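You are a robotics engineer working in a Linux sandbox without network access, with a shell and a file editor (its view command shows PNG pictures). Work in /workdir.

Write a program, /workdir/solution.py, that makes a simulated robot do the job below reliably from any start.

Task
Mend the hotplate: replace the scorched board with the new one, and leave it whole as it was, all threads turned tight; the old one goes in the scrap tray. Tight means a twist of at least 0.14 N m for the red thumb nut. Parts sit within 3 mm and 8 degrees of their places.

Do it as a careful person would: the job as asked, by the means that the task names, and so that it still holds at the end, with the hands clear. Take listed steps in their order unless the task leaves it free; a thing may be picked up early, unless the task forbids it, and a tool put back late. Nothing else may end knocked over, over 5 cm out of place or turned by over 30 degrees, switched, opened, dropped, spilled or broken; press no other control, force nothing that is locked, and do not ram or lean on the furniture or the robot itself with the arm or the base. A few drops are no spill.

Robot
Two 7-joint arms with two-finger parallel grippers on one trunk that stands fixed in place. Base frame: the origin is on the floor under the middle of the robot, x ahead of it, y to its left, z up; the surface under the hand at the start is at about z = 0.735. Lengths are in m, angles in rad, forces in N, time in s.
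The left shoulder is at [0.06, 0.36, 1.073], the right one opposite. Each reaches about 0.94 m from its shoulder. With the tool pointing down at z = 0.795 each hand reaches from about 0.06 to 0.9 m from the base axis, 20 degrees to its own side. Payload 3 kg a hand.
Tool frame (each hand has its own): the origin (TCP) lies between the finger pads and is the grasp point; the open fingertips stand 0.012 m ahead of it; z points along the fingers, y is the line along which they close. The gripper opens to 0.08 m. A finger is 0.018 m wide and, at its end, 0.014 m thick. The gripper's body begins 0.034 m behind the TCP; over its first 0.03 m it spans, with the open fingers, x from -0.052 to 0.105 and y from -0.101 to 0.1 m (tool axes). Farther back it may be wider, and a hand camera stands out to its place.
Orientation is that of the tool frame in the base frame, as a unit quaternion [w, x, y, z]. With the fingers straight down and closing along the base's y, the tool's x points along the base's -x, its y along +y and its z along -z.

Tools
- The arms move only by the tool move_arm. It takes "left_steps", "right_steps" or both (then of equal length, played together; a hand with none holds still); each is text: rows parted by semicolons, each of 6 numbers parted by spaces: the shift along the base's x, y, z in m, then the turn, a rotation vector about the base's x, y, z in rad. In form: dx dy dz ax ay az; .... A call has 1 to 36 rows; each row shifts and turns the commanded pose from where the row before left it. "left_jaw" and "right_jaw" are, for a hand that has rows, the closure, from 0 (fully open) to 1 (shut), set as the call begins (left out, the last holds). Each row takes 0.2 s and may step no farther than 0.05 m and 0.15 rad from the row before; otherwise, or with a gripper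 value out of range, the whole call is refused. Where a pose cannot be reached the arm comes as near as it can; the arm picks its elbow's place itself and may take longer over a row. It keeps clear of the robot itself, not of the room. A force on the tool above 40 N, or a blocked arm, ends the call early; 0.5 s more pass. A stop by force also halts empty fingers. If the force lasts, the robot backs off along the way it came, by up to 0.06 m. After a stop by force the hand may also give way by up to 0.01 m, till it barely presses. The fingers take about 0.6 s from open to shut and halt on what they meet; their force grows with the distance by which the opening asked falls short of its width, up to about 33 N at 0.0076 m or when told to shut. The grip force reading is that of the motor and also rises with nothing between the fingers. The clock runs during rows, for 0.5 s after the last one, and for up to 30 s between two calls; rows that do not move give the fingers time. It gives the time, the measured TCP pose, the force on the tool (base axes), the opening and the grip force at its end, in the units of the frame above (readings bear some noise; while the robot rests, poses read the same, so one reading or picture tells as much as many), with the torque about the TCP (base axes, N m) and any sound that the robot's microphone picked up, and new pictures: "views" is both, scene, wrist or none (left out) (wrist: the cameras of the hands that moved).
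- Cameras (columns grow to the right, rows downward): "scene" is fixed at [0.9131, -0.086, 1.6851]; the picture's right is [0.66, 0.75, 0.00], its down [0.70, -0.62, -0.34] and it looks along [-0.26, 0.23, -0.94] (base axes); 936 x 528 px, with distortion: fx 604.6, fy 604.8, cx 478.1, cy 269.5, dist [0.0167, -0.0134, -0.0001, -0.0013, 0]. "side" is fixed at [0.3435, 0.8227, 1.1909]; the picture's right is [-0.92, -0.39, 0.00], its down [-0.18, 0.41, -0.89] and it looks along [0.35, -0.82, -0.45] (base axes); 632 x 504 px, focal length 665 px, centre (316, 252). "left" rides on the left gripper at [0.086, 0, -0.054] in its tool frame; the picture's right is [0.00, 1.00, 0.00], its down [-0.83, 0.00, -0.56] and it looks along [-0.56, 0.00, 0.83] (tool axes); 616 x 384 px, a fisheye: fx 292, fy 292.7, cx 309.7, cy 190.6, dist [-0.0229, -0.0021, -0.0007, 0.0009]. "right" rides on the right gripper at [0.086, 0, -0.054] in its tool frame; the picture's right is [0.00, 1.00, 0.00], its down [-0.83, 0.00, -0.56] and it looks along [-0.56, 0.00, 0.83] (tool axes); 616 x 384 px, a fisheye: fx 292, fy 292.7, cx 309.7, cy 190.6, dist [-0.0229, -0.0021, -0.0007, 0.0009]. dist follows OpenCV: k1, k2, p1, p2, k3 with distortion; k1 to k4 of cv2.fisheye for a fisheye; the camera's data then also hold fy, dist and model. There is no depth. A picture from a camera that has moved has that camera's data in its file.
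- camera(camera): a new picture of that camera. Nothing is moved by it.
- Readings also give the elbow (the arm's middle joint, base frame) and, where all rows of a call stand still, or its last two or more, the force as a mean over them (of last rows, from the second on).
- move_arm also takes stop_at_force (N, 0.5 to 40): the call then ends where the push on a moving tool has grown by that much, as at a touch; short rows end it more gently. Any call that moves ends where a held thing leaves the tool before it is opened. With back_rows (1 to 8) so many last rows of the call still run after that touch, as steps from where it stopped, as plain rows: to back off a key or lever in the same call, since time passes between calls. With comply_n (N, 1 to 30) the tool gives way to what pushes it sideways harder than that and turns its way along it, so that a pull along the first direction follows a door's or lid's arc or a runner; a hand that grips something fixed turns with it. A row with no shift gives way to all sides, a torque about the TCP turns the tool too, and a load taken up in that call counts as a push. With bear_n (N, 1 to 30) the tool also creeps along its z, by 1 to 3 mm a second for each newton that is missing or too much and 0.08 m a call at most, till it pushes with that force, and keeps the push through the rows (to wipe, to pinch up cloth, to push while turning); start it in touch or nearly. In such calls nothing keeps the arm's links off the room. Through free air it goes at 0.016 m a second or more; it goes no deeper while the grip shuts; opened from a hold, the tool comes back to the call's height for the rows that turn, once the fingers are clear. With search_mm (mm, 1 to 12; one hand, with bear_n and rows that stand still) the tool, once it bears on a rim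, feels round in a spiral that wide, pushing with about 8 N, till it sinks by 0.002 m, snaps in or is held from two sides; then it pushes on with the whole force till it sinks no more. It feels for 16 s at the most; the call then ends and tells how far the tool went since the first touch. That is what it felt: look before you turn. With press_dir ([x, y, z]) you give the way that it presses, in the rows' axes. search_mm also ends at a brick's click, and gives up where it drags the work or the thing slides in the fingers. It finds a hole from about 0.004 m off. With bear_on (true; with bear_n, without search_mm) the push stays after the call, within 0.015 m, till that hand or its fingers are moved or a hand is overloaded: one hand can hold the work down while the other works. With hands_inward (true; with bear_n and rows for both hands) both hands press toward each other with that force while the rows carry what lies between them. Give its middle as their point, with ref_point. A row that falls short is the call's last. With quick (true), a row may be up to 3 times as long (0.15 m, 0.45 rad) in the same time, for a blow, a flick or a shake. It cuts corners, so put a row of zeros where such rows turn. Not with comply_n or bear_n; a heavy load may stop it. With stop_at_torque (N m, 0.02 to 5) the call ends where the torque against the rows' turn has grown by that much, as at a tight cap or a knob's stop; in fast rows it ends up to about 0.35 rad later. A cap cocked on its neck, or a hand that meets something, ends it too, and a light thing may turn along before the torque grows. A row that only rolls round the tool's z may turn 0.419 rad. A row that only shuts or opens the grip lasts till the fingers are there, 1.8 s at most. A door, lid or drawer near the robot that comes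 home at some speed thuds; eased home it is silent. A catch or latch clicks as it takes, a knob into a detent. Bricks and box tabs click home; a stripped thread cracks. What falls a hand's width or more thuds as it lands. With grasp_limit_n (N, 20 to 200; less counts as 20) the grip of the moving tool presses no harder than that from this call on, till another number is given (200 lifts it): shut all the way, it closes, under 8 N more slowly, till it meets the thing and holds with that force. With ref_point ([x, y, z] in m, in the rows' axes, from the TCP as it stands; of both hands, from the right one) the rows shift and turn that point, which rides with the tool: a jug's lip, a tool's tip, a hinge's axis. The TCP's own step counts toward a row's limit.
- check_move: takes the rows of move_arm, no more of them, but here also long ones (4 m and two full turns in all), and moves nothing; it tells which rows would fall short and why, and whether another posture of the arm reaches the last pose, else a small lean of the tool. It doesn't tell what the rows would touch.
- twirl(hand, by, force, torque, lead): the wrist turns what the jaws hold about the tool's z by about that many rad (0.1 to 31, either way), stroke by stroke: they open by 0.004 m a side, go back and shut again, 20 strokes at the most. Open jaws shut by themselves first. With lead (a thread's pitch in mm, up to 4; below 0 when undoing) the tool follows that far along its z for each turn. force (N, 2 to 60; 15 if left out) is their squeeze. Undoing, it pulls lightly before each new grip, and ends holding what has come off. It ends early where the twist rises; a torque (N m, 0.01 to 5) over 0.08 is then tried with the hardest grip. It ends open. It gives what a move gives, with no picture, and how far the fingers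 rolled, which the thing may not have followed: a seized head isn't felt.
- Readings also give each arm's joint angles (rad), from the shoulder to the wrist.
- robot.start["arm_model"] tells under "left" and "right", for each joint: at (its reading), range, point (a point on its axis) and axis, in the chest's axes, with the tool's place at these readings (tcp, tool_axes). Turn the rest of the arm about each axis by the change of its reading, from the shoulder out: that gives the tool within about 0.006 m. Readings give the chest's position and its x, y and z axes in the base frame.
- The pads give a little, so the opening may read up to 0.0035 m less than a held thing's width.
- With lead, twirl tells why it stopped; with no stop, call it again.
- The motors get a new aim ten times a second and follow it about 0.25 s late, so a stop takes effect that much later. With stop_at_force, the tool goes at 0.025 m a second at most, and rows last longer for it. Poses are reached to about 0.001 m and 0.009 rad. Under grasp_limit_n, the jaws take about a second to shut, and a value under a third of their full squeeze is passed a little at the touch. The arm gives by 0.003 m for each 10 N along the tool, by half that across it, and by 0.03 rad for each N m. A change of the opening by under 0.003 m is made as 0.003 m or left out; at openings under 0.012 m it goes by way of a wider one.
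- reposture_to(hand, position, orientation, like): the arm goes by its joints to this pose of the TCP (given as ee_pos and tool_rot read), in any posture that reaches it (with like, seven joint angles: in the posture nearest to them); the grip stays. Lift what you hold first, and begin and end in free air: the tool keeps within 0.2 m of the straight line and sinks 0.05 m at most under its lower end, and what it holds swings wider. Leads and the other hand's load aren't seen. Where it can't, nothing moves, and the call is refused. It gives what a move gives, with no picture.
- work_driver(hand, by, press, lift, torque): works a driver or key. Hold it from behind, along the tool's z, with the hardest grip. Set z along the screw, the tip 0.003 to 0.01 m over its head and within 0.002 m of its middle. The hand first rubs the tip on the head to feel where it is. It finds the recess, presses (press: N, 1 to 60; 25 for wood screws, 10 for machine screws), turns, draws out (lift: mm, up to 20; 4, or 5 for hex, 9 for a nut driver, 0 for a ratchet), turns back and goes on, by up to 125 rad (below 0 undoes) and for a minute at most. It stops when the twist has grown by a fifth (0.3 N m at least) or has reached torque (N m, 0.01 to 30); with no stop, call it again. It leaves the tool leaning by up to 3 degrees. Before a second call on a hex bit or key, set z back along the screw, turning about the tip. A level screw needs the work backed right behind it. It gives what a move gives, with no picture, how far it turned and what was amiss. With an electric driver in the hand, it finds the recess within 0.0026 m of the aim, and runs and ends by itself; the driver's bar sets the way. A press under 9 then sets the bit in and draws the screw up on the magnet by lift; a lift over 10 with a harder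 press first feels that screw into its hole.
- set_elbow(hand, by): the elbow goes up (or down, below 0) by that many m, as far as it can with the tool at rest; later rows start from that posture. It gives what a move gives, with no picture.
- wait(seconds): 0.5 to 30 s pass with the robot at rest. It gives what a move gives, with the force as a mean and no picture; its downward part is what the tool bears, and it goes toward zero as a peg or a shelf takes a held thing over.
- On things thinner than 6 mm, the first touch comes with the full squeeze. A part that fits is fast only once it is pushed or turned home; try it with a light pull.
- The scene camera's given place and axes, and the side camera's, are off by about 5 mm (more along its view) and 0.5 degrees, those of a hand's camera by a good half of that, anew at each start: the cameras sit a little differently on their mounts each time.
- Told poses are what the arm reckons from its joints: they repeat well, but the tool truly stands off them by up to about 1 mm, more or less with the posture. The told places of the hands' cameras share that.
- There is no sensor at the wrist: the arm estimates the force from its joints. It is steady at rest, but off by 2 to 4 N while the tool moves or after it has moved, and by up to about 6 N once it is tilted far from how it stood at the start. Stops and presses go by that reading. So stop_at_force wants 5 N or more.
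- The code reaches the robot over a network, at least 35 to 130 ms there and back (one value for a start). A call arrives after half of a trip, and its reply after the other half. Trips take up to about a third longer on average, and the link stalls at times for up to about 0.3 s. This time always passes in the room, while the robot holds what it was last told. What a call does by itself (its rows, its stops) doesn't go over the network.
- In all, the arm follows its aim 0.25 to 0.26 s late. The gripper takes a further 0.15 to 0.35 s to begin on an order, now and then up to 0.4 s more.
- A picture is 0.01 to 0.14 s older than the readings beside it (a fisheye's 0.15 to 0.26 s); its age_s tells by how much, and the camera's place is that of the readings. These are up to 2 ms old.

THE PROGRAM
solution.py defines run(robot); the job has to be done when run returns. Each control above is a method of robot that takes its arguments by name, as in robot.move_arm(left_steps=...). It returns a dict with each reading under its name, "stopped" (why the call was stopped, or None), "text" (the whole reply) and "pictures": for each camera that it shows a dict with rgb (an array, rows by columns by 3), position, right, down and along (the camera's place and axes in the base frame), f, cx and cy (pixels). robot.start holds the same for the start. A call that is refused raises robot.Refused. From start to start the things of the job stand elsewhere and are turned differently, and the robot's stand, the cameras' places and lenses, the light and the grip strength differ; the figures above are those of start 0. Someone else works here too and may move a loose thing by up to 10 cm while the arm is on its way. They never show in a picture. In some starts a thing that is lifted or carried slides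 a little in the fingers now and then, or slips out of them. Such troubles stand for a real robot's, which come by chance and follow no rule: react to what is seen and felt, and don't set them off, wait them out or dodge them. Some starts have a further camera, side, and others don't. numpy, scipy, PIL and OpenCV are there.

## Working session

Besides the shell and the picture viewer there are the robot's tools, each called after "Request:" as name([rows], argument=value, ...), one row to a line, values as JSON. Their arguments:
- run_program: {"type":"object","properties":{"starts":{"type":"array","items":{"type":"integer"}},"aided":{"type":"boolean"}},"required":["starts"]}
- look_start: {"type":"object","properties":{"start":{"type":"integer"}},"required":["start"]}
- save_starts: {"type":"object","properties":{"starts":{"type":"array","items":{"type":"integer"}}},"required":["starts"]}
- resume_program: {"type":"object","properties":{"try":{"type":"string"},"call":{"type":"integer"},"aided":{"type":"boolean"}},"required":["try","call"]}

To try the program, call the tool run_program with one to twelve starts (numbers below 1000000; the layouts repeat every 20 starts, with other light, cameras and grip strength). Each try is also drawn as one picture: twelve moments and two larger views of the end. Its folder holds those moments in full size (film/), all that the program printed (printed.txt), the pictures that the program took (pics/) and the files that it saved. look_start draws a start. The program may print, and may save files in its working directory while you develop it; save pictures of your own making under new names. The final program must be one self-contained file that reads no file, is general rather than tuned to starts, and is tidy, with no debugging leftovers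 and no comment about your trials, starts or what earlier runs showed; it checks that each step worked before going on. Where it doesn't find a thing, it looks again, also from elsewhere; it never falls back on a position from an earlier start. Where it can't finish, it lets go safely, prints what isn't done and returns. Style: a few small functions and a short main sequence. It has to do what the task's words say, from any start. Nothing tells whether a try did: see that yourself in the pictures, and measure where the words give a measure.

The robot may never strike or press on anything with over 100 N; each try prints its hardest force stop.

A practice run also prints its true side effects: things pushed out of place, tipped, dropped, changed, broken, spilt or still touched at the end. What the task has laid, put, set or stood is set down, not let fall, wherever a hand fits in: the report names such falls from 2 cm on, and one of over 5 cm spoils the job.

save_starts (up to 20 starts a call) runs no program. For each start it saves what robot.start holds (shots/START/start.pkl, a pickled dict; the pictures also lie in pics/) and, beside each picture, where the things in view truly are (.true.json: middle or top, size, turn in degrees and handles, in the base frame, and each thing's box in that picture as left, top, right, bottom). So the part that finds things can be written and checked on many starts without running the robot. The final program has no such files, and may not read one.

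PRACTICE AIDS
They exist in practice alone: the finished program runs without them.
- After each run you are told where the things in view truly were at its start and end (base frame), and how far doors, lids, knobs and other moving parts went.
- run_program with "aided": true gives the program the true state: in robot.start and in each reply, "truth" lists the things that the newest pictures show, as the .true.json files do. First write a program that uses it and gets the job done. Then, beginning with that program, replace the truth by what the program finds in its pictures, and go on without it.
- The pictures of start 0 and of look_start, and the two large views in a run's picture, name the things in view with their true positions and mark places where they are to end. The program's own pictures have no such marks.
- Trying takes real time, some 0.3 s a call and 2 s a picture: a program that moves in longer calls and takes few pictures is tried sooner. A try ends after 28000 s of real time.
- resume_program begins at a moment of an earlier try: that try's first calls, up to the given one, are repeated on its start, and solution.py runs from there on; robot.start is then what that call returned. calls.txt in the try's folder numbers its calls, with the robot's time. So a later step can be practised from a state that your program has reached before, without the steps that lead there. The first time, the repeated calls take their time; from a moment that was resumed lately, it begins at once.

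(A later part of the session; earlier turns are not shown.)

```bash
cd /workdir; python3 -c "
import json,pickle
for s in range(20):
    d=pickle.load(open(f'shots/{s}/start.pkl','rb'))
    print('==',s,list(d['pictures']), d['left_ee_pos'],d['right_ee_pos'],d['left_tool_rot'],d['right_tool_rot'],d['chest position'], d['pictures']['scene']['position'], d['pictures']['scene']['rgb'].shape, d['pictures']['scene']['f'],d['pictures']['left']['rgb'].shape, d['pictures']['left']['f'])
    t=json.load(open(f'shots/{s}/pics/000_scene.true.json'))
    for x in t['things']:
        if x['name'] in ('hotplate','new board','air duct','heating coil','heat sensor','red thumb nut','scorched board','scrap tray'):
            print('   ',x['name'],x.get('centre'),x.get('size'),x.get('yaw'),x.get('foot_top_z'))
    print('    others:',[x['name'] for x in t['things'] if x['name'] not in ('hotplate','new board','air duct','heating coil','heat sensor','red thumb nut','scorched board','scrap tray','scrap')])
"
```

```text
== 0 ['scene', 'right', 'left', 'side'] [0.6015, 0.3411, 1.0477] [0.6084, -0.1444, 0.9787] [0.0, 0.0, 1.0, 0.0] [0.0, 0.0, 1.0, 0.0] [-0.0001, -0.0001, 1.073] [ 0.9131 -0.086   1.6851] (528, 936, 3) 604.6 (384, 616, 3) 292.0
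    hotplate [0.765, 0.15, 0.766] [0.26, 0.18, 0.062] -76.0 [0.735, 0.797]
    new board [0.654, 0.382, 0.745] [0.1, 0.058, 0.02] -113.0 [0.735, 0.755]
    air duct [0.717, 0.128, 0.756] [0.04, 0.032, 0.022] -76.0 [0.745, 0.766]
    heating coil [0.76, 0.168, 0.78] [0.159, 0.159, 0.018] -76.0 [0.771, 0.789]
    heat sensor [0.757, 0.18, 0.796] [0.024, 0.024, 0.013] -76.0 [0.789, 0.802]
    red thumb nut [0.777, 0.1, 0.784] [0.022, 0.022, 0.012] -76.0 [0.778, 0.79]
    red thumb nut [0.816, 0.237, 0.784] [0.022, 0.022, 0.012] -76.0 [0.778, 0.79]
    red thumb nut [0.679, 0.202, 0.784] [0.022, 0.022, 0.012] -76.0 [0.778, 0.79]
    scorched board [0.726, 0.11, 0.753] [0.1, 0.058, 0.02] -76.0 [0.743, 0.763]
    scrap tray [0.715, -0.131, 0.746] [0.15, 0.11, 0.022] -98.0 [0.735, 0.757]
    others: ['soldering gun plug', 'power strip switch', 'timer knob', 'white gear', 'soldering gun cord']
== 1 ['scene', 'right', 'left', 'side'] [0.5607, 0.3192, 1.0465] [0.5206, -0.1495, 1.0096] [-0.001, 0.0, 1.0, 0.0] [0.0, 0.0, 1.0, 0.0] [-0.0, -0.0, 1.0731] [0.6126 0.0145 1.768 ] (528, 936, 3) 709.4 (384, 616, 3) 292.0
    hotplate [0.597, 0.086, 0.766] [0.26, 0.18, 0.062] -96.0 [0.735, 0.797]
    new board [0.603, 0.334, 0.745] [0.1, 0.058, 0.02] -106.0 [0.735, 0.755]
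    air duct [0.544, 0.081, 0.756] [0.04, 0.032, 0.022] -96.0 [0.745, 0.766]
    heating coil [0.599, 0.105, 0.78] [0.159, 0.159, 0.018] -96.0 [0.771, 0.789]
    heat sensor [0.6, 0.116, 0.796] [0.024, 0.024, 0.013] -96.0 [0.789, 0.802]
    red thumb nut [0.592, 0.034, 0.784] [0.022, 0.022, 0.012] -96.0 [0.778, 0.79]
    red thumb nut [0.675, 0.15, 0.784] [0.022, 0.022, 0.012] -96.0 [0.778, 0.79]
    red thumb nut [0.533, 0.164, 0.784] [0.022, 0.022, 0.012] -96.0 [0.778, 0.79]
    scorched board [0.546, 0.061, 0.753] [0.1, 0.058, 0.02] -96.0 [0.743, 0.763]
    scrap tray [0.597, -0.194, 0.746] [0.15, 0.11, 0.022] -107.0 [0.735, 0.757]
    others: ['soldering gun plug', 'power strip switch', 'timer knob', 'white gear', 'soldering gun cord']
== 2 ['scene', 'right', 'left', 'side'] [0.5046, 0.3327, 1.0606] [0.4807, -0.0656, 1.0153] [0.0, 0.001, 1.0, 0.0] [0.001, -0.001, 1.0, 0.0] [-0.0001, -0.0, 1.0731] [0.627  0.3714 1.7262] (528, 936, 3) 632.1 (384, 616, 3) 292.0
    hotplate [0.675, 0.167, 0.766] [0.26, 0.18, 0.062] -87.0 [0.735, 0.797]
    new board [0.65, 0.422, 0.745] [0.1, 0.058, 0.02] -1.0 [0.735, 0.755]
    air duct [0.623, 0.155, 0.756] [0.04, 0.032, 0.022] -87.0 [0.745, 0.766]
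    heating coil [0.674, 0.186, 0.78] [0.159, 0.159, 0.018] -87.0 [0.771, 0.789]
    heat sensor [0.673, 0.197, 0.796] [0.024, 0.024, 0.013] -87.0 [0.789, 0.802]
    red thumb nut [0.677, 0.115, 0.784] [0.022, 0.022, 0.012] -87.0 [0.778, 0.79]
    red thumb nut [0.742, 0.242, 0.784] [0.022, 0.022, 0.012] -87.0 [0.778, 0.79]
    red thumb nut [0.6, 0.235, 0.784] [0.022, 0.022, 0.012] -87.0 [0.778, 0.79]
    scorched board [0.628, 0.135, 0.753] [0.1, 0.058, 0.02] -87.0 [0.743, 0.763]
    scrap tray [0.684, -0.074, 0.746] [0.15, 0.11, 0.022] -108.0 [0.735, 0.757]
    others: ['soldering gun plug', 'timer knob', 'power strip switch']
== 3 ['scene', 'right', 'left', 'side'] [0.6292, 0.2544, 1.0044] [0.4927, -0.1798, 1.0677] [0.0, 0.0, 1.0, 0.0] [0.001, 0.0, 1.0, 0.0] [0.0001, 0.0, 1.0728] [0.6967 0.1395 1.7065] (528, 936, 3) 598.0 (384, 616, 3) 292.0
    hotplate [0.655, 0.046, 0.766] [0.26, 0.18, 0.062] -82.0 [0.735, 0.797]
    new board [0.634, 0.245, 0.745] [0.1, 0.058, 0.02] -163.0 [0.735, 0.755]
    air duct [0.605, 0.028, 0.756] [0.04, 0.032, 0.022] -82.0 [0.745, 0.766]
    heating coil [0.652, 0.064, 0.78] [0.159, 0.159, 0.018] -82.0 [0.771, 0.789]
    heat sensor [0.65, 0.075, 0.796] [0.024, 0.024, 0.013] -82.0 [0.789, 0.802]
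    red thumb nut [0.662, -0.006, 0.784] [0.022, 0.022, 0.012] -82.0 [0.778, 0.79]
    red thumb nut [0.715, 0.126, 0.784] [0.022, 0.022, 0.012] -82.0 [0.778, 0.79]
    red thumb nut [0.574, 0.105, 0.784] [0.022, 0.022, 0.012] -82.0 [0.778, 0.79]
    scorched board [0.612, 0.009, 0.753] [0.1, 0.058, 0.02] -82.0 [0.743, 0.763]
    scrap tray [0.618, -0.226, 0.746] [0.15, 0.11, 0.022] -105.0 [0.735, 0.757]
    others: ['black box capacitor', 'fuse carrier', 'small transformer', 'key scrap board', 'soldering gun plug']
== 4 ['scene', 'right', 'left', 'side'] [0.4148, 0.3899, 0.9897] [0.4844, -0.0289, 1.0784] [0.0, 0.0, 1.0, 0.0] [0.001, 0.0, 1.0, 0.0] [-0.0001, 0.0, 1.0729] [0.6262 0.484  1.6884] (528, 936, 3) 520.2 (384, 616, 3) 292.0
    hotplate [0.585, 0.212, 0.766] [0.26, 0.18, 0.062] -88.0 [0.735, 0.797]
    new board [0.519, 0.451, 0.745] [0.1, 0.058, 0.02] 115.0 [0.735, 0.755]
    air duct [0.534, 0.2, 0.756] [0.04, 0.032, 0.022] -88.0 [0.745, 0.766]
    heating coil [0.585, 0.23, 0.78] [0.159, 0.159, 0.018] -88.0 [0.771, 0.789]
    heat sensor [0.584, 0.242, 0.796] [0.024, 0.024, 0.013] -88.0 [0.789, 0.802]
    red thumb nut [0.587, 0.16, 0.784] [0.022, 0.022, 0.012] -88.0 [0.778, 0.79]
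    red thumb nut [0.654, 0.285, 0.784] [0.022, 0.022, 0.012] -88.0 [0.778, 0.79]
    red thumb nut [0.512, 0.281, 0.784] [0.022, 0.022, 0.012] -88.0 [0.778, 0.79]
    scorched board [0.538, 0.18, 0.753] [0.1, 0.058, 0.02] -88.0 [0.743, 0.763]
    scrap tray [0.535, -0.062, 0.746] [0.15, 0.11, 0.022] -58.0 [0.735, 0.757]
    others: ['soldering gun plug', 'power strip switch', 'black box capacitor', 'soldering gun cord', 'timer knob']
== 5 ['scene', 'right', 'left', 'side'] [0.4164, 0.3126, 0.9805] [0.5881, -0.1119, 1.0751] [-0.001, -0.003, 1.0, -0.002] [0.001, 0.0, 1.0, 0.0] [0.0, -0.0, 1.0729] [0.7779 0.3222 1.6692] (528, 936, 3) 542.8 (384, 616, 3) 292.0
    hotplate [0.674, 0.166, 0.766] [0.26, 0.18, 0.062] -87.0 [0.735, 0.797]
    new board [0.646, 0.372, 0.745] [0.1, 0.058, 0.02] -179.0 [0.735, 0.755]
    air duct [0.623, 0.153, 0.756] [0.04, 0.032, 0.022] -87.0 [0.745, 0.766]
    heating coil [0.673, 0.185, 0.78] [0.159, 0.159, 0.018] -87.0 [0.771, 0.789]
    heat sensor [0.673, 0.196, 0.796] [0.024, 0.024, 0.013] -87.0 [0.789, 0.802]
    red thumb nut [0.678, 0.114, 0.784] [0.022, 0.022, 0.012] -87.0 [0.778, 0.79]
    red thumb nut [0.741, 0.241, 0.784] [0.022, 0.022, 0.012] -87.0 [0.778, 0.79]
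    red thumb nut [0.599, 0.233, 0.784] [0.022, 0.022, 0.012] -87.0 [0.778, 0.79]
    scorched board [0.628, 0.133, 0.753] [0.1, 0.058, 0.02] -87.0 [0.743, 0.763]
    scrap tray [0.619, -0.131, 0.746] [0.15, 0.11, 0.022] -93.0 [0.735, 0.757]
    others: ['soldering gun plug', 'power strip switch', 'soldering gun cord', 'black box capacitor', 'power strip']
== 6 ['scene', 'right', 'left', 'side'] [0.4681, 0.3469, 1.0413] [0.6579, -0.1187, 0.9914] [0.0, 0.0, 1.0, 0.0] [-0.001, -0.001, 1.0, 0.0] [0.0001, 0.0, 1.0729] [0.4279 0.1891 1.8102] (528, 936, 3) 709.4 (384, 616, 3) 292.0
    hotplate [0.636, 0.13, 0.766] [0.26, 0.18, 0.062] -89.0 [0.735, 0.797]
    new board [0.59, 0.438, 0.745] [0.1, 0.058, 0.02] 42.0 [0.735, 0.755]
    air duct [0.584, 0.119, 0.756] [0.04, 0.032, 0.022] -89.0 [0.745, 0.766]
    heating coil [0.636, 0.148, 0.78] [0.159, 0.159, 0.018] -89.0 [0.771, 0.789]
    heat sensor [0.635, 0.16, 0.796] [0.024, 0.024, 0.013] -89.0 [0.789, 0.802]
    red thumb nut [0.637, 0.078, 0.784] [0.022, 0.022, 0.012] -89.0 [0.778, 0.79]
    red thumb nut [0.705, 0.202, 0.784] [0.022, 0.022, 0.012] -89.0 [0.778, 0.79]
    red thumb nut [0.563, 0.199, 0.784] [0.022, 0.022, 0.012] -89.0 [0.778, 0.79]
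    scorched board [0.589, 0.099, 0.753] [0.1, 0.058, 0.02] -89.0 [0.743, 0.763]
    scrap tray [0.688, -0.162, 0.746] [0.15, 0.11, 0.022] -78.0 [0.735, 0.757]
    others: ['soldering gun plug', 'power strip switch', 'soldering gun cord', 'power strip', 'timer knob']
== 7 ['scene', 'right', 'left', 'side'] [0.5356, 0.3159, 1.0064] [0.6057, -0.1565, 1.0722] [0.001, 0.0, 1.0, 0.0] [0.0, 0.0, 1.0, 0.0] [-0.0, 0.0001, 1.0729] [0.8462 0.1515 1.7516] (528, 936, 3) 674.9 (384, 616, 3) 292.0
    hotplate [0.656, 0.129, 0.766] [0.26, 0.18, 0.062] -87.0 [0.735, 0.797]
    new board [0.676, 0.356, 0.745] [0.1, 0.058, 0.02] 132.0 [0.735, 0.755]
    air duct [0.604, 0.116, 0.756] [0.04, 0.032, 0.022] -87.0 [0.745, 0.766]
    heating coil [0.655, 0.147, 0.78] [0.159, 0.159, 0.018] -87.0 [0.771, 0.789]
    heat sensor [0.655, 0.159, 0.796] [0.024, 0.024, 0.013] -87.0 [0.789, 0.802]
    red thumb nut [0.658, 0.077, 0.784] [0.022, 0.022, 0.012] -87.0 [0.778, 0.79]
    red thumb nut [0.724, 0.203, 0.784] [0.022, 0.022, 0.012] -87.0 [0.778, 0.79]
    red thumb nut [0.582, 0.196, 0.784] [0.022, 0.022, 0.012] -87.0 [0.778, 0.79]
    scorched board [0.609, 0.097, 0.753] [0.1, 0.058, 0.02] -87.0 [0.743, 0.763]
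    scrap tray [0.674, -0.208, 0.746] [0.15, 0.11, 0.022] -120.0 [0.735, 0.757]
    others: ['soldering gun plug', 'power strip switch', 'black box capacitor', 'timer knob', 'soldering gun cord']
== 8 ['scene', 'right', 'left', 'side'] [0.5172, 0.4222, 0.9937] [0.6516, -0.1674, 1.025] [0.0, 0.0, 1.0, 0.0] [0.0, 0.001, 1.0, 0.0] [0.0003, 0.0, 1.073] [0.6283 0.3062 1.7233] (528, 936, 3) 542.3 (384, 616, 3) 292.0
    hotplate [0.593, 0.151, 0.766] [0.26, 0.18, 0.062] -89.0 [0.735, 0.797]
    new board [0.611, 0.39, 0.745] [0.1, 0.058, 0.02] 1.0 [0.735, 0.755]
    air duct [0.541, 0.14, 0.756] [0.04, 0.032, 0.022] -89.0 [0.745, 0.766]
    heating coil [0.593, 0.169, 0.78] [0.159, 0.159, 0.018] -89.0 [0.771, 0.789]
    heat sensor [0.592, 0.181, 0.796] [0.024, 0.024, 0.013] -89.0 [0.789, 0.802]
    red thumb nut [0.594, 0.099, 0.784] [0.022, 0.022, 0.012] -89.0 [0.778, 0.79]
    red thumb nut [0.663, 0.223, 0.784] [0.022, 0.022, 0.012] -89.0 [0.778, 0.79]
    red thumb nut [0.521, 0.221, 0.784] [0.022, 0.022, 0.012] -89.0 [0.778, 0.79]
    scorched board [0.545, 0.12, 0.753] [0.1, 0.058, 0.02] -89.0 [0.743, 0.763]
    scrap tray [0.591, -0.107, 0.746] [0.15, 0.11, 0.022] -110.0 [0.735, 0.757]
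    others: ['soldering gun plug', 'power strip switch', 'black box capacitor', 'soldering gun cord', 'fuse carrier']
== 9 ['scene', 'right', 'left', 'side'] [0.4532, 0.3289, 1.0408] [0.6264, -0.1301, 0.9843] [0.0, 0.0, 1.0, 0.0] [0.0, 0.0, 1.0, 0.001] [0.0001, 0.0001, 1.0731] [0.6087 0.4409 1.726 ] (528, 936, 3) 510.9 (384, 616, 3) 292.0
    hotplate [0.607, 0.149, 0.766] [0.26, 0.18, 0.062] -85.0 [0.735, 0.797]
    new board [0.677, 0.43, 0.745] [0.1, 0.058, 0.02] -49.0 [0.735, 0.755]
    air duct [0.556, 0.135, 0.756] [0.04, 0.032, 0.022] -85.0 [0.745, 0.766]
    heating coil [0.605, 0.168, 0.78] [0.159, 0.159, 0.018] -85.0 [0.771, 0.789]
    heat sensor [0.604, 0.179, 0.796] [0.024, 0.024, 0.013] -85.0 [0.789, 0.802]
    red thumb nut [0.611, 0.098, 0.784] [0.022, 0.022, 0.012] -85.0 [0.778, 0.79]
    red thumb nut [0.671, 0.226, 0.784] [0.022, 0.022, 0.012] -85.0 [0.778, 0.79]
    red thumb nut [0.53, 0.214, 0.784] [0.022, 0.022, 0.012] -85.0 [0.778, 0.79]
    scorched board [0.561, 0.115, 0.753] [0.1, 0.058, 0.02] -85.0 [0.743, 0.763]
    scrap tray [0.643, -0.113, 0.746] [0.15, 0.11, 0.022] -88.0 [0.735, 0.757]
    others: ['soldering gun plug', 'power strip switch', 'soldering gun cord', 'power strip', 'white gear']
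== 10 ['scene', 'right', 'left', 'side'] [0.5308, 0.3911, 1.0106] [0.5479, -0.0999, 0.9783] [0.0, 0.0, 1.0, 0.0] [0.0, 0.0, 1.0, 0.0] [-0.0001, -0.0, 1.073] [0.4975 0.2092 1.7624] (528, 936, 3) 542.1 (384, 616, 3) 292.0
    hotplate [0.559, 0.154, 0.766] [0.26, 0.18, 0.062] -84.0 [0.735, 0.797]
    new board [0.579, 0.408, 0.745] [0.1, 0.058, 0.02] 95.0 [0.735, 0.755]
    air duct [0.509, 0.138, 0.756] [0.04, 0.032, 0.022] -84.0 [0.745, 0.766]
    heating coil [0.557, 0.172, 0.78] [0.159, 0.159, 0.018] -84.0 [0.771, 0.789]
    heat sensor [0.556, 0.184, 0.796] [0.024, 0.024, 0.013] -84.0 [0.789, 0.802]
    red thumb nut [0.565, 0.102, 0.784] [0.022, 0.022, 0.012] -84.0 [0.778, 0.79]
    red thumb nut [0.623, 0.232, 0.784] [0.022, 0.022, 0.012] -84.0 [0.778, 0.79]
    red thumb nut [0.481, 0.217, 0.784] [0.022, 0.022, 0.012] -84.0 [0.778, 0.79]
    scorched board [0.515, 0.119, 0.753] [0.1, 0.058, 0.02] -84.0 [0.743, 0.763]
    scrap tray [0.538, -0.126, 0.746] [0.15, 0.11, 0.022] -73.0 [0.735, 0.757]
    others: ['soldering gun plug', 'power strip switch', 'soldering gun cord', 'power strip', 'timer knob']
== 11 ['scene', 'right', 'left', 'side'] [0.5663, 0.3071, 1.026] [0.4799, -0.0717, 1.033] [-0.001, 0.001, 1.0, 0.0] [0.0, 0.0, 1.0, 0.0] [-0.0, -0.0002, 1.0729] [ 0.8164 -0.0829  2.0454] (528, 936, 3) 709.4 (384, 616, 3) 292.0
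    hotplate [0.582, 0.119, 0.766] [0.26, 0.18, 0.062] -91.0 [0.735, 0.797]
    new board [0.609, 0.382, 0.745] [0.1, 0.058, 0.02] 70.0 [0.735, 0.755]
    air duct [0.53, 0.11, 0.756] [0.04, 0.032, 0.022] -91.0 [0.745, 0.766]
    heating coil [0.583, 0.137, 0.78] [0.159, 0.159, 0.018] -91.0 [0.771, 0.789]
    heat sensor [0.583, 0.149, 0.796] [0.024, 0.024, 0.013] -91.0 [0.789, 0.802]
    red thumb nut [0.581, 0.067, 0.784] [0.022, 0.022, 0.012] -91.0 [0.778, 0.79]
    red thumb nut [0.655, 0.188, 0.784] [0.022, 0.022, 0.012] -91.0 [0.778, 0.79]
    red thumb nut [0.513, 0.192, 0.784] [0.022, 0.022, 0.012] -91.0 [0.778, 0.79]
    scorched board [0.533, 0.09, 0.753] [0.1, 0.058, 0.02] -91.0 [0.743, 0.763]
    scrap tray [0.533, -0.13, 0.746] [0.15, 0.11, 0.022] -54.0 [0.735, 0.757]
    others: ['soldering gun plug', 'power strip switch', 'soldering gun cord', 'black box capacitor', 'power strip']
== 12 ['scene', 'right', 'left', 'side'] [0.6063, 0.2026, 0.9916] [0.5308, -0.2742, 0.9969] [0.0, 0.0, 1.0, 0.0] [0.001, 0.0, 1.0, 0.0] [0.0, -0.0001, 1.0731] [ 0.5716 -0.0739  1.7912] (528, 936, 3) 675.9 (384, 616, 3) 292.0
    hotplate [0.597, 0.019, 0.766] [0.26, 0.18, 0.062] -95.0 [0.735, 0.797]
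    new board [0.63, 0.254, 0.745] [0.1, 0.058, 0.02] 18.0 [0.735, 0.755]
    air duct [0.544, 0.013, 0.756] [0.04, 0.032, 0.022] -95.0 [0.745, 0.766]
    heating coil [0.598, 0.038, 0.78] [0.159, 0.159, 0.018] -95.0 [0.771, 0.789]
    heat sensor [0.599, 0.049, 0.796] [0.024, 0.024, 0.013] -95.0 [0.789, 0.802]
    red thumb nut [0.592, -0.033, 0.784] [0.022, 0.022, 0.012] -95.0 [0.778, 0.79]
    red thumb nut [0.673, 0.084, 0.784] [0.022, 0.022, 0.012] -95.0 [0.778, 0.79]
    red thumb nut [0.531, 0.095, 0.784] [0.022, 0.022, 0.012] -95.0 [0.778, 0.79]
    scorched board [0.546, -0.007, 0.753] [0.1, 0.058, 0.02] -95.0 [0.743, 0.763]
    scrap tray [0.636, -0.299, 0.746] [0.15, 0.11, 0.022] -80.0 [0.735, 0.757]
    others: ['soldering gun plug', 'timer knob', 'power strip switch', 'white gear', 'soldering gun cord']
== 13 ['scene', 'right', 'left', 'side'] [0.5782, 0.208, 0.9875] [0.5908, -0.2911, 1.0628] [0.0, 0.0, 1.0, 0.0] [0.0, 0.0, 1.0, 0.0] [-0.0, 0.0001, 1.073] [ 0.7067 -0.0765  1.7893] (528, 936, 3) 680.1 (384, 616, 3) 292.0
    hotplate [0.702, -0.016, 0.766] [0.26, 0.18, 0.062] -95.0 [0.735, 0.797]
    new board [0.766, 0.256, 0.745] [0.1, 0.058, 0.02] 59.0 [0.735, 0.755]
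    air duct [0.649, -0.021, 0.756] [0.04, 0.032, 0.022] -95.0 [0.745, 0.766]
    heating coil [0.703, 0.003, 0.78] [0.159, 0.159, 0.018] -95.0 [0.771, 0.789]
    heat sensor [0.704, 0.014, 0.796] [0.024, 0.024, 0.013] -95.0 [0.789, 0.802]
    red thumb nut [0.697, -0.068, 0.784] [0.022, 0.022, 0.012] -95.0 [0.778, 0.79]
    red thumb nut [0.779, 0.049, 0.784] [0.022, 0.022, 0.012] -95.0 [0.778, 0.79]
    red thumb nut [0.637, 0.061, 0.784] [0.022, 0.022, 0.012] -95.0 [0.778, 0.79]
    scorched board [0.651, -0.041, 0.753] [0.1, 0.058, 0.02] -95.0 [0.743, 0.763]
    scrap tray [0.713, -0.296, 0.746] [0.15, 0.11, 0.022] -121.0 [0.735, 0.757]
    others: ['black box capacitor', 'timer knob', 'soldering gun plug', 'white gear', 'fuse carrier']
== 14 ['scene', 'right', 'left', 'side'] [0.5161, 0.3538, 0.9893] [0.4821, -0.0605, 1.0178] [0.002, 0.0, 1.0, 0.001] [0.0, 0.0, 1.0, 0.0] [-0.0, 0.0, 1.073] [0.8625 0.1041 1.7383] (528, 936, 3) 709.4 (384, 616, 3) 292.0
    hotplate [0.746, 0.247, 0.766] [0.26, 0.18, 0.062] -93.0 [0.735, 0.797]
    new board [0.709, 0.483, 0.745] [0.1, 0.058, 0.02] 58.0 [0.735, 0.755]
    air duct [0.693, 0.24, 0.756] [0.04, 0.032, 0.022] -93.0 [0.745, 0.766]
    heating coil [0.747, 0.266, 0.78] [0.159, 0.159, 0.018] -93.0 [0.771, 0.789]
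    heat sensor [0.748, 0.277, 0.796] [0.024, 0.024, 0.013] -93.0 [0.789, 0.802]
    red thumb nut [0.743, 0.195, 0.784] [0.022, 0.022, 0.012] -93.0 [0.778, 0.79]
    red thumb nut [0.821, 0.314, 0.784] [0.022, 0.022, 0.012] -93.0 [0.778, 0.79]
    red thumb nut [0.679, 0.322, 0.784] [0.022, 0.022, 0.012] -93.0 [0.778, 0.79]
    scorched board [0.696, 0.22, 0.753] [0.1, 0.058, 0.02] -93.0 [0.743, 0.763]
    scrap tray [0.719, -0.045, 0.746] [0.15, 0.11, 0.022] -61.0 [0.735, 0.757]
    others: ['timer knob']
== 15 ['scene', 'right', 'left', 'side'] [0.5172, 0.3643, 0.9759] [0.5693, -0.0942, 1.0082] [0.0, 0.0, 1.0, 0.0] [0.0, -0.001, 1.0, 0.0] [-0.0001, 0.0001, 1.0731] [0.9098 0.1835 1.7393] (528, 936, 3) 709.4 (384, 616, 3) 292.0
    hotplate [0.775, 0.182, 0.766] [0.26, 0.18, 0.062] -79.0 [0.735, 0.797]
    new board [0.82, 0.439, 0.745] [0.1, 0.058, 0.02] 9.0 [0.735, 0.755]
    air duct [0.726, 0.162, 0.756] [0.04, 0.032, 0.022] -79.0 [0.745, 0.766]
    heating coil [0.772, 0.2, 0.78] [0.159, 0.159, 0.018] -79.0 [0.771, 0.789]
    heat sensor [0.77, 0.211, 0.796] [0.024, 0.024, 0.013] -79.0 [0.789, 0.802]
    red thumb nut [0.785, 0.131, 0.784] [0.022, 0.022, 0.012] -79.0 [0.778, 0.79]
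    red thumb nut [0.831, 0.265, 0.784] [0.022, 0.022, 0.012] -79.0 [0.778, 0.79]
    red thumb nut [0.692, 0.238, 0.784] [0.022, 0.022, 0.012] -79.0 [0.778, 0.79]
    scorched board [0.734, 0.143, 0.753] [0.1, 0.058, 0.02] -79.0 [0.743, 0.763]
    scrap tray [0.749, -0.125, 0.746] [0.15, 0.11, 0.022] -107.0 [0.735, 0.757]
    others: ['timer knob', 'black box capacitor', 'soldering gun plug', 'white gear', 'contact block']
== 16 ['scene', 'right', 'left', 'side'] [0.5875, 0.3192, 1.0173] [0.5176, -0.1105, 1.0716] [0.0, 0.0, 1.0, 0.0] [0.001, 0.001, 1.0, 0.0] [0.0, -0.0, 1.0728] [0.5803 0.1396 1.7544] (528, 936, 3) 709.4 (384, 616, 3) 292.0
    hotplate [0.763, 0.105, 0.766] [0.26, 0.18, 0.062] -100.0 [0.735, 0.797]
    new board [0.742, 0.347, 0.745] [0.1, 0.058, 0.02] 178.0 [0.735, 0.755]
    air duct [0.71, 0.104, 0.756] [0.04, 0.032, 0.022] -100.0 [0.745, 0.766]
    heating coil [0.766, 0.123, 0.78] [0.159, 0.159, 0.018] -100.0 [0.771, 0.789]
    heat sensor [0.768, 0.134, 0.796] [0.024, 0.024, 0.013] -100.0 [0.789, 0.802]
    red thumb nut [0.754, 0.054, 0.784] [0.022, 0.022, 0.012] -100.0 [0.778, 0.79]
    red thumb nut [0.845, 0.163, 0.784] [0.022, 0.022, 0.012] -100.0 [0.778, 0.79]
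    red thumb nut [0.705, 0.187, 0.784] [0.022, 0.022, 0.012] -100.0 [0.778, 0.79]
    scorched board [0.71, 0.083, 0.753] [0.1, 0.058, 0.02] -100.0 [0.743, 0.763]
    scrap tray [0.759, -0.161, 0.746] [0.15, 0.11, 0.022] -58.0 [0.735, 0.757]
    others: ['black box capacitor']
== 17 ['scene', 'right', 'left', 'side'] [0.5881, 0.3718, 1.0669] [0.5065, -0.1207, 0.9768] [0.0, 0.0, 1.0, 0.0] [0.0, 0.0, 1.0, 0.0] [0.0, -0.0001, 1.0729] [0.7997 0.0751 1.7165] (528, 936, 3) 709.4 (384, 616, 3) 292.0
    hotplate [0.633, 0.112, 0.766] [0.26, 0.18, 0.062] -92.0 [0.735, 0.797]
    new board [0.591, 0.35, 0.745] [0.1, 0.058, 0.02] -82.0 [0.735, 0.755]
    air duct [0.581, 0.104, 0.756] [0.04, 0.032, 0.022] -92.0 [0.745, 0.766]
    heating coil [0.633, 0.131, 0.78] [0.159, 0.159, 0.018] -92.0 [0.771, 0.789]
    heat sensor [0.634, 0.142, 0.796] [0.024, 0.024, 0.013] -92.0 [0.789, 0.802]
    red thumb nut [0.631, 0.06, 0.784] [0.022, 0.022, 0.012] -92.0 [0.778, 0.79]
    red thumb nut [0.706, 0.181, 0.784] [0.022, 0.022, 0.012] -92.0 [0.778, 0.79]
    red thumb nut [0.564, 0.185, 0.784] [0.022, 0.022, 0.012] -92.0 [0.778, 0.79]
    scorched board [0.584, 0.084, 0.753] [0.1, 0.058, 0.02] -92.0 [0.743, 0.763]
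    scrap tray [0.586, -0.169, 0.746] [0.15, 0.11, 0.022] -118.0 [0.735, 0.757]
    others: ['soldering gun plug', 'power strip switch', 'timer knob', 'soldering gun cord', 'black box capacitor']
== 18 ['scene', 'right', 'left', 'side'] [0.6323, 0.2191, 1.0772] [0.467, -0.2123, 1.0028] [0.0, -0.001, 1.0, 0.0] [0.0, 0.0, 1.0, 0.0] [-0.0001, -0.0001, 1.073] [ 0.5269 -0.1991  1.7521] (528, 936, 3) 608.6 (384, 616, 3) 292.0
    hotplate [0.618, 0.026, 0.766] [0.26, 0.18, 0.062] -93.0 [0.735, 0.797]
    new board [0.635, 0.33, 0.745] [0.1, 0.058, 0.02] 143.0 [0.735, 0.755]
    air duct [0.566, 0.018, 0.756] [0.04, 0.032, 0.022] -93.0 [0.745, 0.766]
    heating coil [0.619, 0.044, 0.78] [0.159, 0.159, 0.018] -93.0 [0.771, 0.789]
    heat sensor [0.62, 0.056, 0.796] [0.024, 0.024, 0.013] -93.0 [0.789, 0.802]
    red thumb nut [0.616, -0.026, 0.784] [0.022, 0.022, 0.012] -93.0 [0.778, 0.79]
    red thumb nut [0.693, 0.093, 0.784] [0.022, 0.022, 0.012] -93.0 [0.778, 0.79]
    red thumb nut [0.551, 0.1, 0.784] [0.022, 0.022, 0.012] -93.0 [0.778, 0.79]
    scorched board [0.569, -0.002, 0.753] [0.1, 0.058, 0.02] -93.0 [0.743, 0.763]
    scrap tray [0.6, -0.241, 0.746] [0.15, 0.11, 0.022] -100.0 [0.735, 0.757]
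    others: ['timer knob', 'soldering gun plug', 'white gear', 'power strip switch', 'contact block']
== 19 ['scene', 'right', 'left', 'side'] [0.4332, 0.2954, 0.9742] [0.5985, -0.1025, 1.0522] [0.0, 0.0, 1.0, 0.0] [0.0, 0.0, 1.0, 0.0] [0.0, 0.0, 1.0728] [0.7054 0.3229 1.7452] (528, 936, 3) 518.1 (384, 616, 3) 292.0
    hotplate [0.632, 0.183, 0.766] [0.26, 0.18, 0.062] -88.0 [0.735, 0.797]
    new board [0.703, 0.443, 0.745] [0.1, 0.058, 0.02] -44.0 [0.735, 0.755]
    air duct [0.58, 0.171, 0.756] [0.04, 0.032, 0.022] -88.0 [0.745, 0.766]
    heating coil [0.631, 0.202, 0.78] [0.159, 0.159, 0.018] -88.0 [0.771, 0.789]
    heat sensor [0.631, 0.213, 0.796] [0.024, 0.024, 0.013] -88.0 [0.789, 0.802]
    red thumb nut [0.634, 0.131, 0.784] [0.022, 0.022, 0.012] -88.0 [0.778, 0.79]
    red thumb nut [0.7, 0.257, 0.784] [0.022, 0.022, 0.012] -88.0 [0.778, 0.79]
    red thumb nut [0.559, 0.252, 0.784] [0.022, 0.022, 0.012] -88.0 [0.778, 0.79]
    scorched board [0.585, 0.152, 0.753] [0.1, 0.058, 0.02] -88.0 [0.743, 0.763]
    scrap tray [0.649, -0.072, 0.746] [0.15, 0.11, 0.022] -111.0 [0.735, 0.757]
    others: ['soldering gun plug', 'timer knob', 'white gear', 'power strip switch', 'contact block']
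```

```bash
cd /workdir; mkdir -p dev; cat > dev/crop.py <<'E'
import json,pickle,cv2,numpy as np,sys
def crop(s,cam,name='hotplate',pad=15,size=620):
    d=pickle.load(open(f'shots/{s}/start.pkl','rb'))
    t=json.load(open(f'shots/{s}/pics/000_{cam}.true.json'))
    b=[x for x in t['things'] if x['name']==name and 'box' in x]
    im=d['pictures'][cam]['rgb'][:,:,::-1]
    if not b: return np.zeros((size,size,3),np.uint8)
    l,tp,r,bt=b[0]['box']; cx,cy=(l+r)/2,(tp+bt)/2; h=max(r-l,bt-tp)/2+pad
    M=np.array([[size/2/h,0,size/2-cx*size/2/h],[0,size/2/h,size/2-cy*size/2/h]])
    return cv2.warpAffine(np.ascontiguousarray(im),M,(size,size),flags=cv2.INTER_CUBIC)
if __name__=='__main__':
    ims=[crop(1,'scene'),crop(0,'side'),crop(6,'scene'),crop(12,'side')]
    cv2.imwrite('dev/a.png',np.vstack([np.hstack(ims[:2]),np.hstack(ims[2:])]))
    ims=[crop(s,c,'new board',5,310) for s in (0,1,6,12) for c in ('scene','side')]
    cv2.imwrite('dev/b.png',np.vstack([np.hstack(ims[:4]),np.hstack(ims[4:])]))
E
python3 dev/crop.py
```

```text
(no output)
```

View /workdir/dev/a.png

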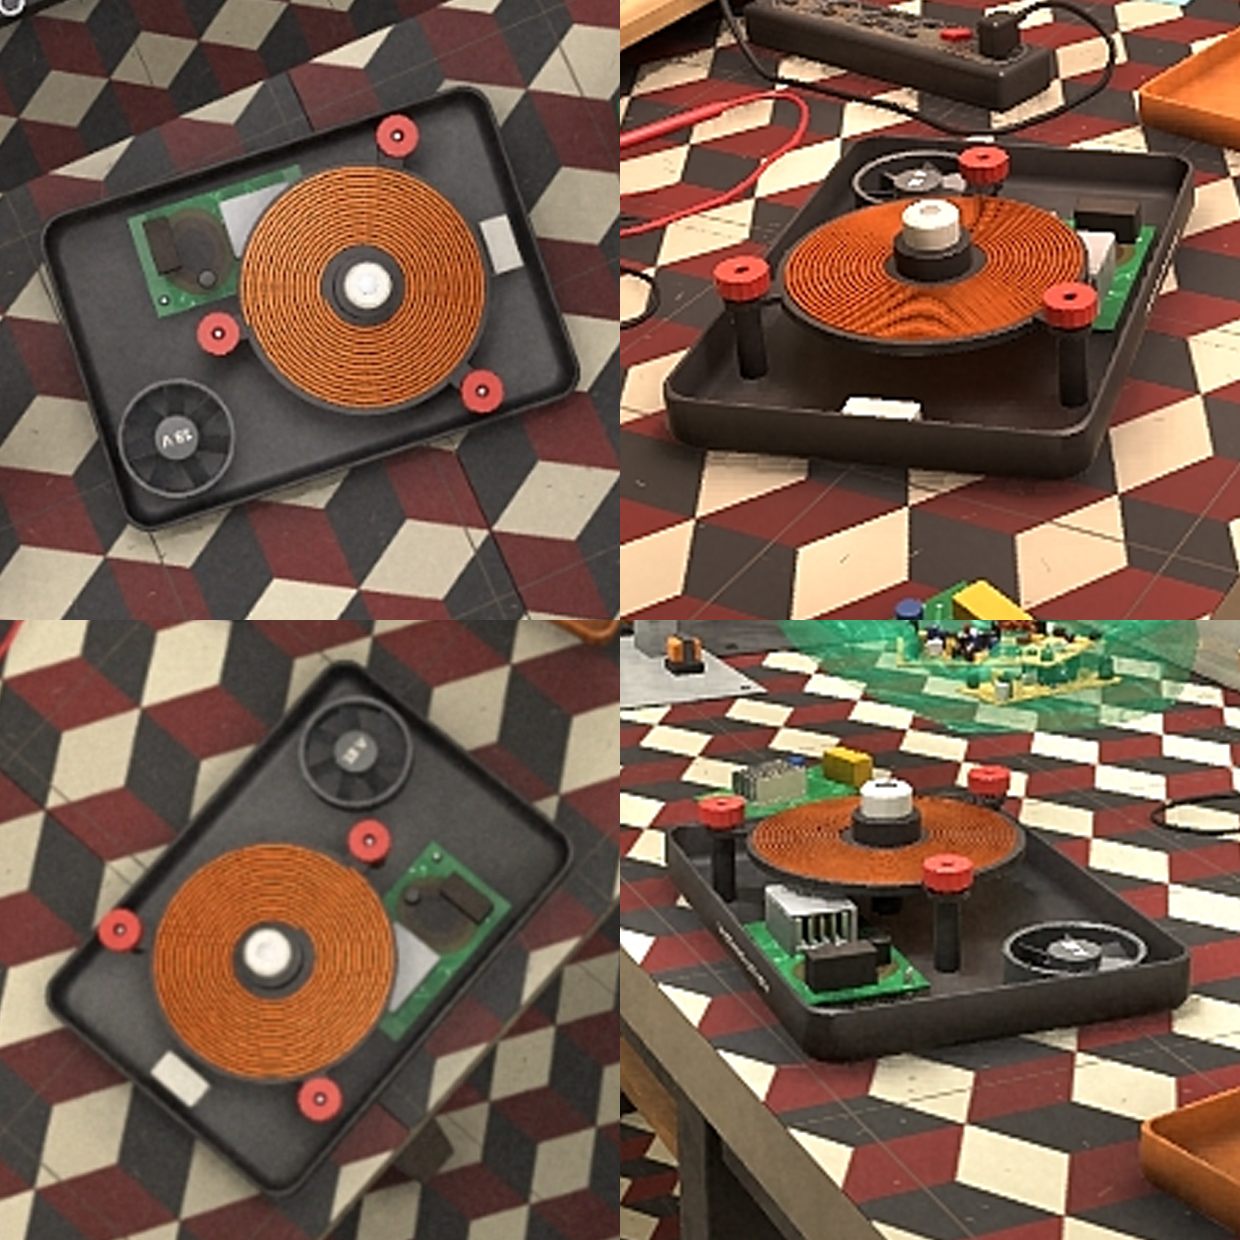

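View /workdir/dev/b.png

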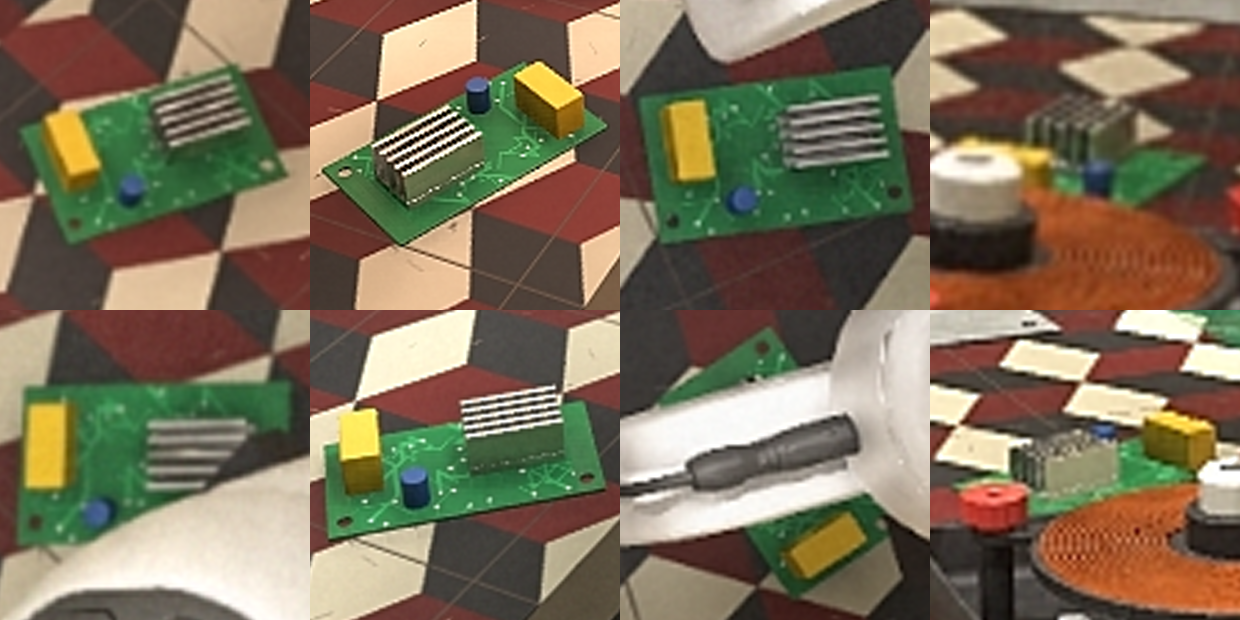

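```bash
cd /workdir; cat > lib0.py <<'E'
import numpy as np, cv2, pickle, json
from scipy.spatial.transform import Rotation as Rot
def Rz(a): return Rot.from_rotvec([0,0,a]).as_matrix()
DOWN=np.diag([-1.,1,-1])
def down(yaw,pitch=0): return Rz(yaw)@Rot.from_rotvec([0,pitch,0]).as_matrix()@DOWN
def qR(q): return Rot.from_quat([q[1],q[2],q[3],q[0]]).as_matrix()
class Arm:
    def __init__(s,robot,side):
        s.r=robot; s.side=side; s.last=robot.start; s.n=0
    @property
    def p(s): return np.array(s.last[s.side+'_ee_pos'])
    @property
    def R(s): return qR(s.last[s.side+'_tool_rot'])
    def brief(s,tag=''):
        l=s.last; k=s.side
        print(tag,'t',l['time'],'p',l[k+'_ee_pos'],'yaw %.1f'%np.degrees(np.arctan2(-s.R[1,0],-s.R[0,0])),'F',l[k+'_wrist_force'],'M',l[k+'_moment'],'op',l[k+'_opening'],'g',l[k+'_grip_force'],'q7',l[k+'_joint angles'][6],'|',l['stopped'], '|', [x for x in l['text'].split('\n') if not x.startswith(('left_','right_','time','chest','stopped'))])
    def rows(s,p,R,step=0.04,n=1):
        d=np.array(p)-s.p; w=Rot.from_matrix(R@s.R.T).as_rotvec()
        n=int(max(n,np.ceil(np.linalg.norm(d)/step),np.ceil(np.linalg.norm(w)/0.14)))
        return [np.r_[d,w]/n]*n
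    def play(s,rows,jaw=None,**kw):
        kw[s.side+'_steps']=';'.join(' '.join('%.6f'%v for v in r) for r in rows)
        if jaw is not None: kw[s.side+'_jaw']=jaw
        s.last=s.r.move_arm(**kw); return s.last
    def go(s,p,R=None,step=0.04,**kw):
        rows=s.rows(p,s.R if R is None else R,step)
        while len(rows)>36: s.play(rows[:36],**kw); rows=rows[36:]
        return s.play(rows,**kw)
    def by(s,d,**kw): return s.go(s.p+np.array(d),**kw)
    def grip(s,width,n=1,**kw): return s.play([np.zeros(6)]*n,jaw=float(np.clip(1-width/0.08,0,1)),**kw)
    def snap(s,tag,cam=None):
        cam=cam or s.side
        if cam==s.side: s.last=s.r.wait(seconds=0.5)
        r=s.r.camera(camera=cam)
        pic=r['pictures'][cam]
        pickle.dump(dict(pic=pic,p=s.p,R=s.R,truth=r.get('truth'),opening=s.last[s.side+'_opening']),open(f'{tag}.pkl','wb'))
        return r
def truth(r,name): 
    t=r['truth']
    if isinstance(t,dict): t=t['things']
    return [x for x in t if x['name']==name]
E
cat > solution.py <<'E'
import sys; sys.path.insert(0,'/workdir')
from lib0 import *
def run(robot):
    A=Arm(robot,'left')
    print(type(robot.start['truth']), [m for m in dir(robot) if not m.startswith('_')])
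    h=truth(robot.start,'hotplate')[0]; c=np.array(h['centre']); yaw=np.radians(h['yaw']+90)
    coil=np.array(truth(robot.start,'heat sensor')[0]['centre'])
    for i,(dy,pitch,z) in enumerate([(0,0,0.88),(0.9,0,0.86),(-0.9,0,0.86),(-1.8,0,0.86),(0,0.5,0.9)]):
        tgt=np.r_[coil[:2],z]
        if pitch: tgt[:2]+=Rz(yaw)[:2,:2]@[-0.05,-0.03]
        A.go(tgt,down(yaw+dy,pitch)); A.brief(str(tgt)); r=A.snap(f'v{i}')
    print(r.keys()); print(r['text'])
    nb=np.array(truth(robot.start,'new board')[0]['centre'])
    A.go(np.r_[nb[:2],0.88],down(0)); A.go(np.r_[nb[:2],0.80]); A.snap('nb0')
    print(robot.check_move(left_steps='0.3 -0.2 0 0 0 0'))
E
```

```text
(no output)
```

Request:
run_program(starts=[1], aided=true)

```text
start 1: the program ran to its end; ended at 22 s after 20 calls; force stops 0; side effects: none; picture: runs/002_start1/film.png
truly, at the start (base frame, m): hotplate middle [0.597, 0.086, 0.766], turned -96.0 degrees; new board middle [0.603, 0.334, 0.745], turned -106.0 degrees; air duct middle [0.544, 0.081, 0.756], turned -96.0 degrees; heating coil middle [0.599, 0.105, 0.78], turned -96.0 degrees; heat sensor middle [0.6, 0.116, 0.796], turned -96.0 degrees; red thumb nut middle [0.592, 0.034, 0.784], turned -96.0 degrees; red thumb nut middle [0.675, 0.15, 0.784], turned -96.0 degrees; red thumb nut middle [0.533, 0.164, 0.784], turned -96.0 degrees; scorched board middle [0.546, 0.061, 0.753], turned -96.0 degrees; scrap top [0.597, -0.194, 0.739], turned -107.0 degrees; scrap tray middle [0.597, -0.194, 0.746], turned -107.0 degrees; soldering gun plug middle [0.768, -0.075, 0.773], turned -99.0 degrees; power strip switch middle [0.799, -0.08, 0.765], turned to 12.0 degrees (shut -12.0, open 12.0); timer knob middle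 [0.565, -0.426, 0.747], turned -90.0 degrees; white gear middle [0.645, -0.425, 0.745], turned -90.0 degrees; soldering gun cord middle [0.829, -0.071, 0.758]
truly, at the end (base frame, m): hotplate middle [0.597, 0.086, 0.766], turned -96.0 degrees; new board middle [0.603, 0.334, 0.745], turned -106.0 degrees; air duct middle [0.544, 0.081, 0.756], turned -96.0 degrees; heating coil middle [0.599, 0.105, 0.78], turned -96.0 degrees; heat sensor middle [0.6, 0.116, 0.796], turned -96.0 degrees; red thumb nut middle [0.592, 0.034, 0.784], turned -96.0 degrees; red thumb nut middle [0.675, 0.15, 0.784], turned -96.0 degrees; red thumb nut middle [0.533, 0.164, 0.784], turned -96.0 degrees; scorched board middle [0.546, 0.061, 0.753], turned -96.0 degrees; scrap top [0.597, -0.194, 0.739], turned -107.0 degrees; scrap tray middle [0.597, -0.194, 0.746], turned -107.0 degrees; black box capacitor middle [0.535, 0.62, 0.751], turned -90.0 degrees; fuse carrier middle [0.6, 0.65, 0.747], turned -90.0 degrees; small transformer middle [0.665, 0.645, 0.751], turned -90.0 degrees; key scrap board middle [0.875, 0.505, 0.746], turned -80.0 degrees; soldering gun plug middle [0.768, -0.075, 0.773], turned -99.0 degrees
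truly, parts that move: power strip switch turns from -12 (shut) to 12 (open) degrees: 12 at the start, 12 to 12 on the way, 12 at the end
2 m and 0.0 rad; no clear posture reaches the last pose from here)', 'left hand would fall short': 'row 1 (row 1: the arm is stretched; short by 0.072 m and 0.0 rad; no clear posture reaches the last pose from here)', 'truth': [{'name': 'hotplate', 'centre': [0.597, 0.086, 0.766], 'size': [0.26, 0.18, 0.062], 'yaw': -96.0, 'tilt': 0, 'foot_top_z': [0.735, 0.797]}, {'name': 'new board', 'centre': [0.603, 0.334, 0.745], 'size': [0.1, 0.058, 0.02], 'yaw': -106.0, 'tilt': 0, 'foot_top_z': [0.735, 0.755]}, {'name': 'air duct', 'centre': [0.544, 0.081, 0.756], 'size': [0.04, 0.032, 0.022], 'yaw': -96.0, 'tilt': 0, 'foot_top_z': [0.745, 0.766]}, {'name': 'heating coil', 'centre': [0.599, 0.105, 0.78], 'size': [0.159, 0.159, 0.018], 'yaw': -96.0, 'tilt': 0, 'foot_top_z': [0.771, 0.789]}, {'name': 'heat sensor', 'centre': [0.6, 0.116, 0.796], 'size': [0.024, 0.024, 0.013], 'yaw': -96.0, 'tilt': 0, 'foot_top_z': [0.789, 0.802]}, {'name': 'red thumb nut', 'centre': [0.592, 0.034, 0.784], 'size': [0.022, 0.022, 0.012], 'yaw': -96.0, 'tilt': 0, 'foot_top_z': [0.778, 0.79]}, {'name': 'red thumb nut', 'centre': [0.675, 0.15, 0.784], 'size': [0.022, 0.022, 0.012], 'yaw': -96.0, 'tilt': 0, 'foot_top_z': [0.778, 0.79]}, {'name': 'red thumb nut', 'centre': [0.533, 0.164, 0.784], 'size': [0.022, 0.022, 0.012], 'yaw': -96.0, 'tilt': 0, 'foot_top_z': [0.778, 0.79]}, {'name': 'scorched board', 'centre': [0.546, 0.061, 0.753], 'size': [0.1, 0.058, 0.02], 'yaw': -96.0, 'tilt': 0, 'foot_top_z': [0.743, 0.763]}, {'name': 'scrap', 'top': [0.597, -0.194, 0.739], 'size': [0.144, 0.104], 'yaw': -107.0}, {'name': 'scrap tray', 'centre': [0.597, -0.194, 0.746], 'size':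 [0.15, 0.11, 0.022], 'yaw': -107.0, 'tilt': 0, 'foot_top_z': [0.735, 0.757]}, {'name': 'black box capacitor', 'centre': [0.535, 0.62, 0.751], 'size': [0.036, 0.016, 0.026], 'yaw': -90.0, 'tilt': 0, 'foot_top_z': [0.738, 0.764]}, {'name': 'fuse carrier', 'centre': [0.6, 0.65, 0.747], 'size': [0.03, 0.012, 0.018], 'yaw': -90.0, 'tilt': 0, 'foot_top_z': [0.738, 0.756]}, {'name': 'small transformer', 'centre': [0.665, 0.645, 0.751], 'size': [0.024, 0.022, 0.026], 'yaw': -90.0, 'tilt': 0, 'foot_top_z': [0.738, 0.764]}, {'name': 'key scrap board', 'centre': [0.875, 0.505, 0.746], 'size': [0.05, 0.11, 0.018], 'yaw': -80.0, 'tilt': 0, 'foot_top_z': [0.737, 0.754]}, {'name': 'soldering gun plug', 'centre': [0.768, -0.075, 0.773], 'size': [0.024, 0.016, 0.022], 'yaw': -99.0, 'tilt': 0, 'foot_top_z': [0.762, 0.784]}], 'pictures': {}}
```

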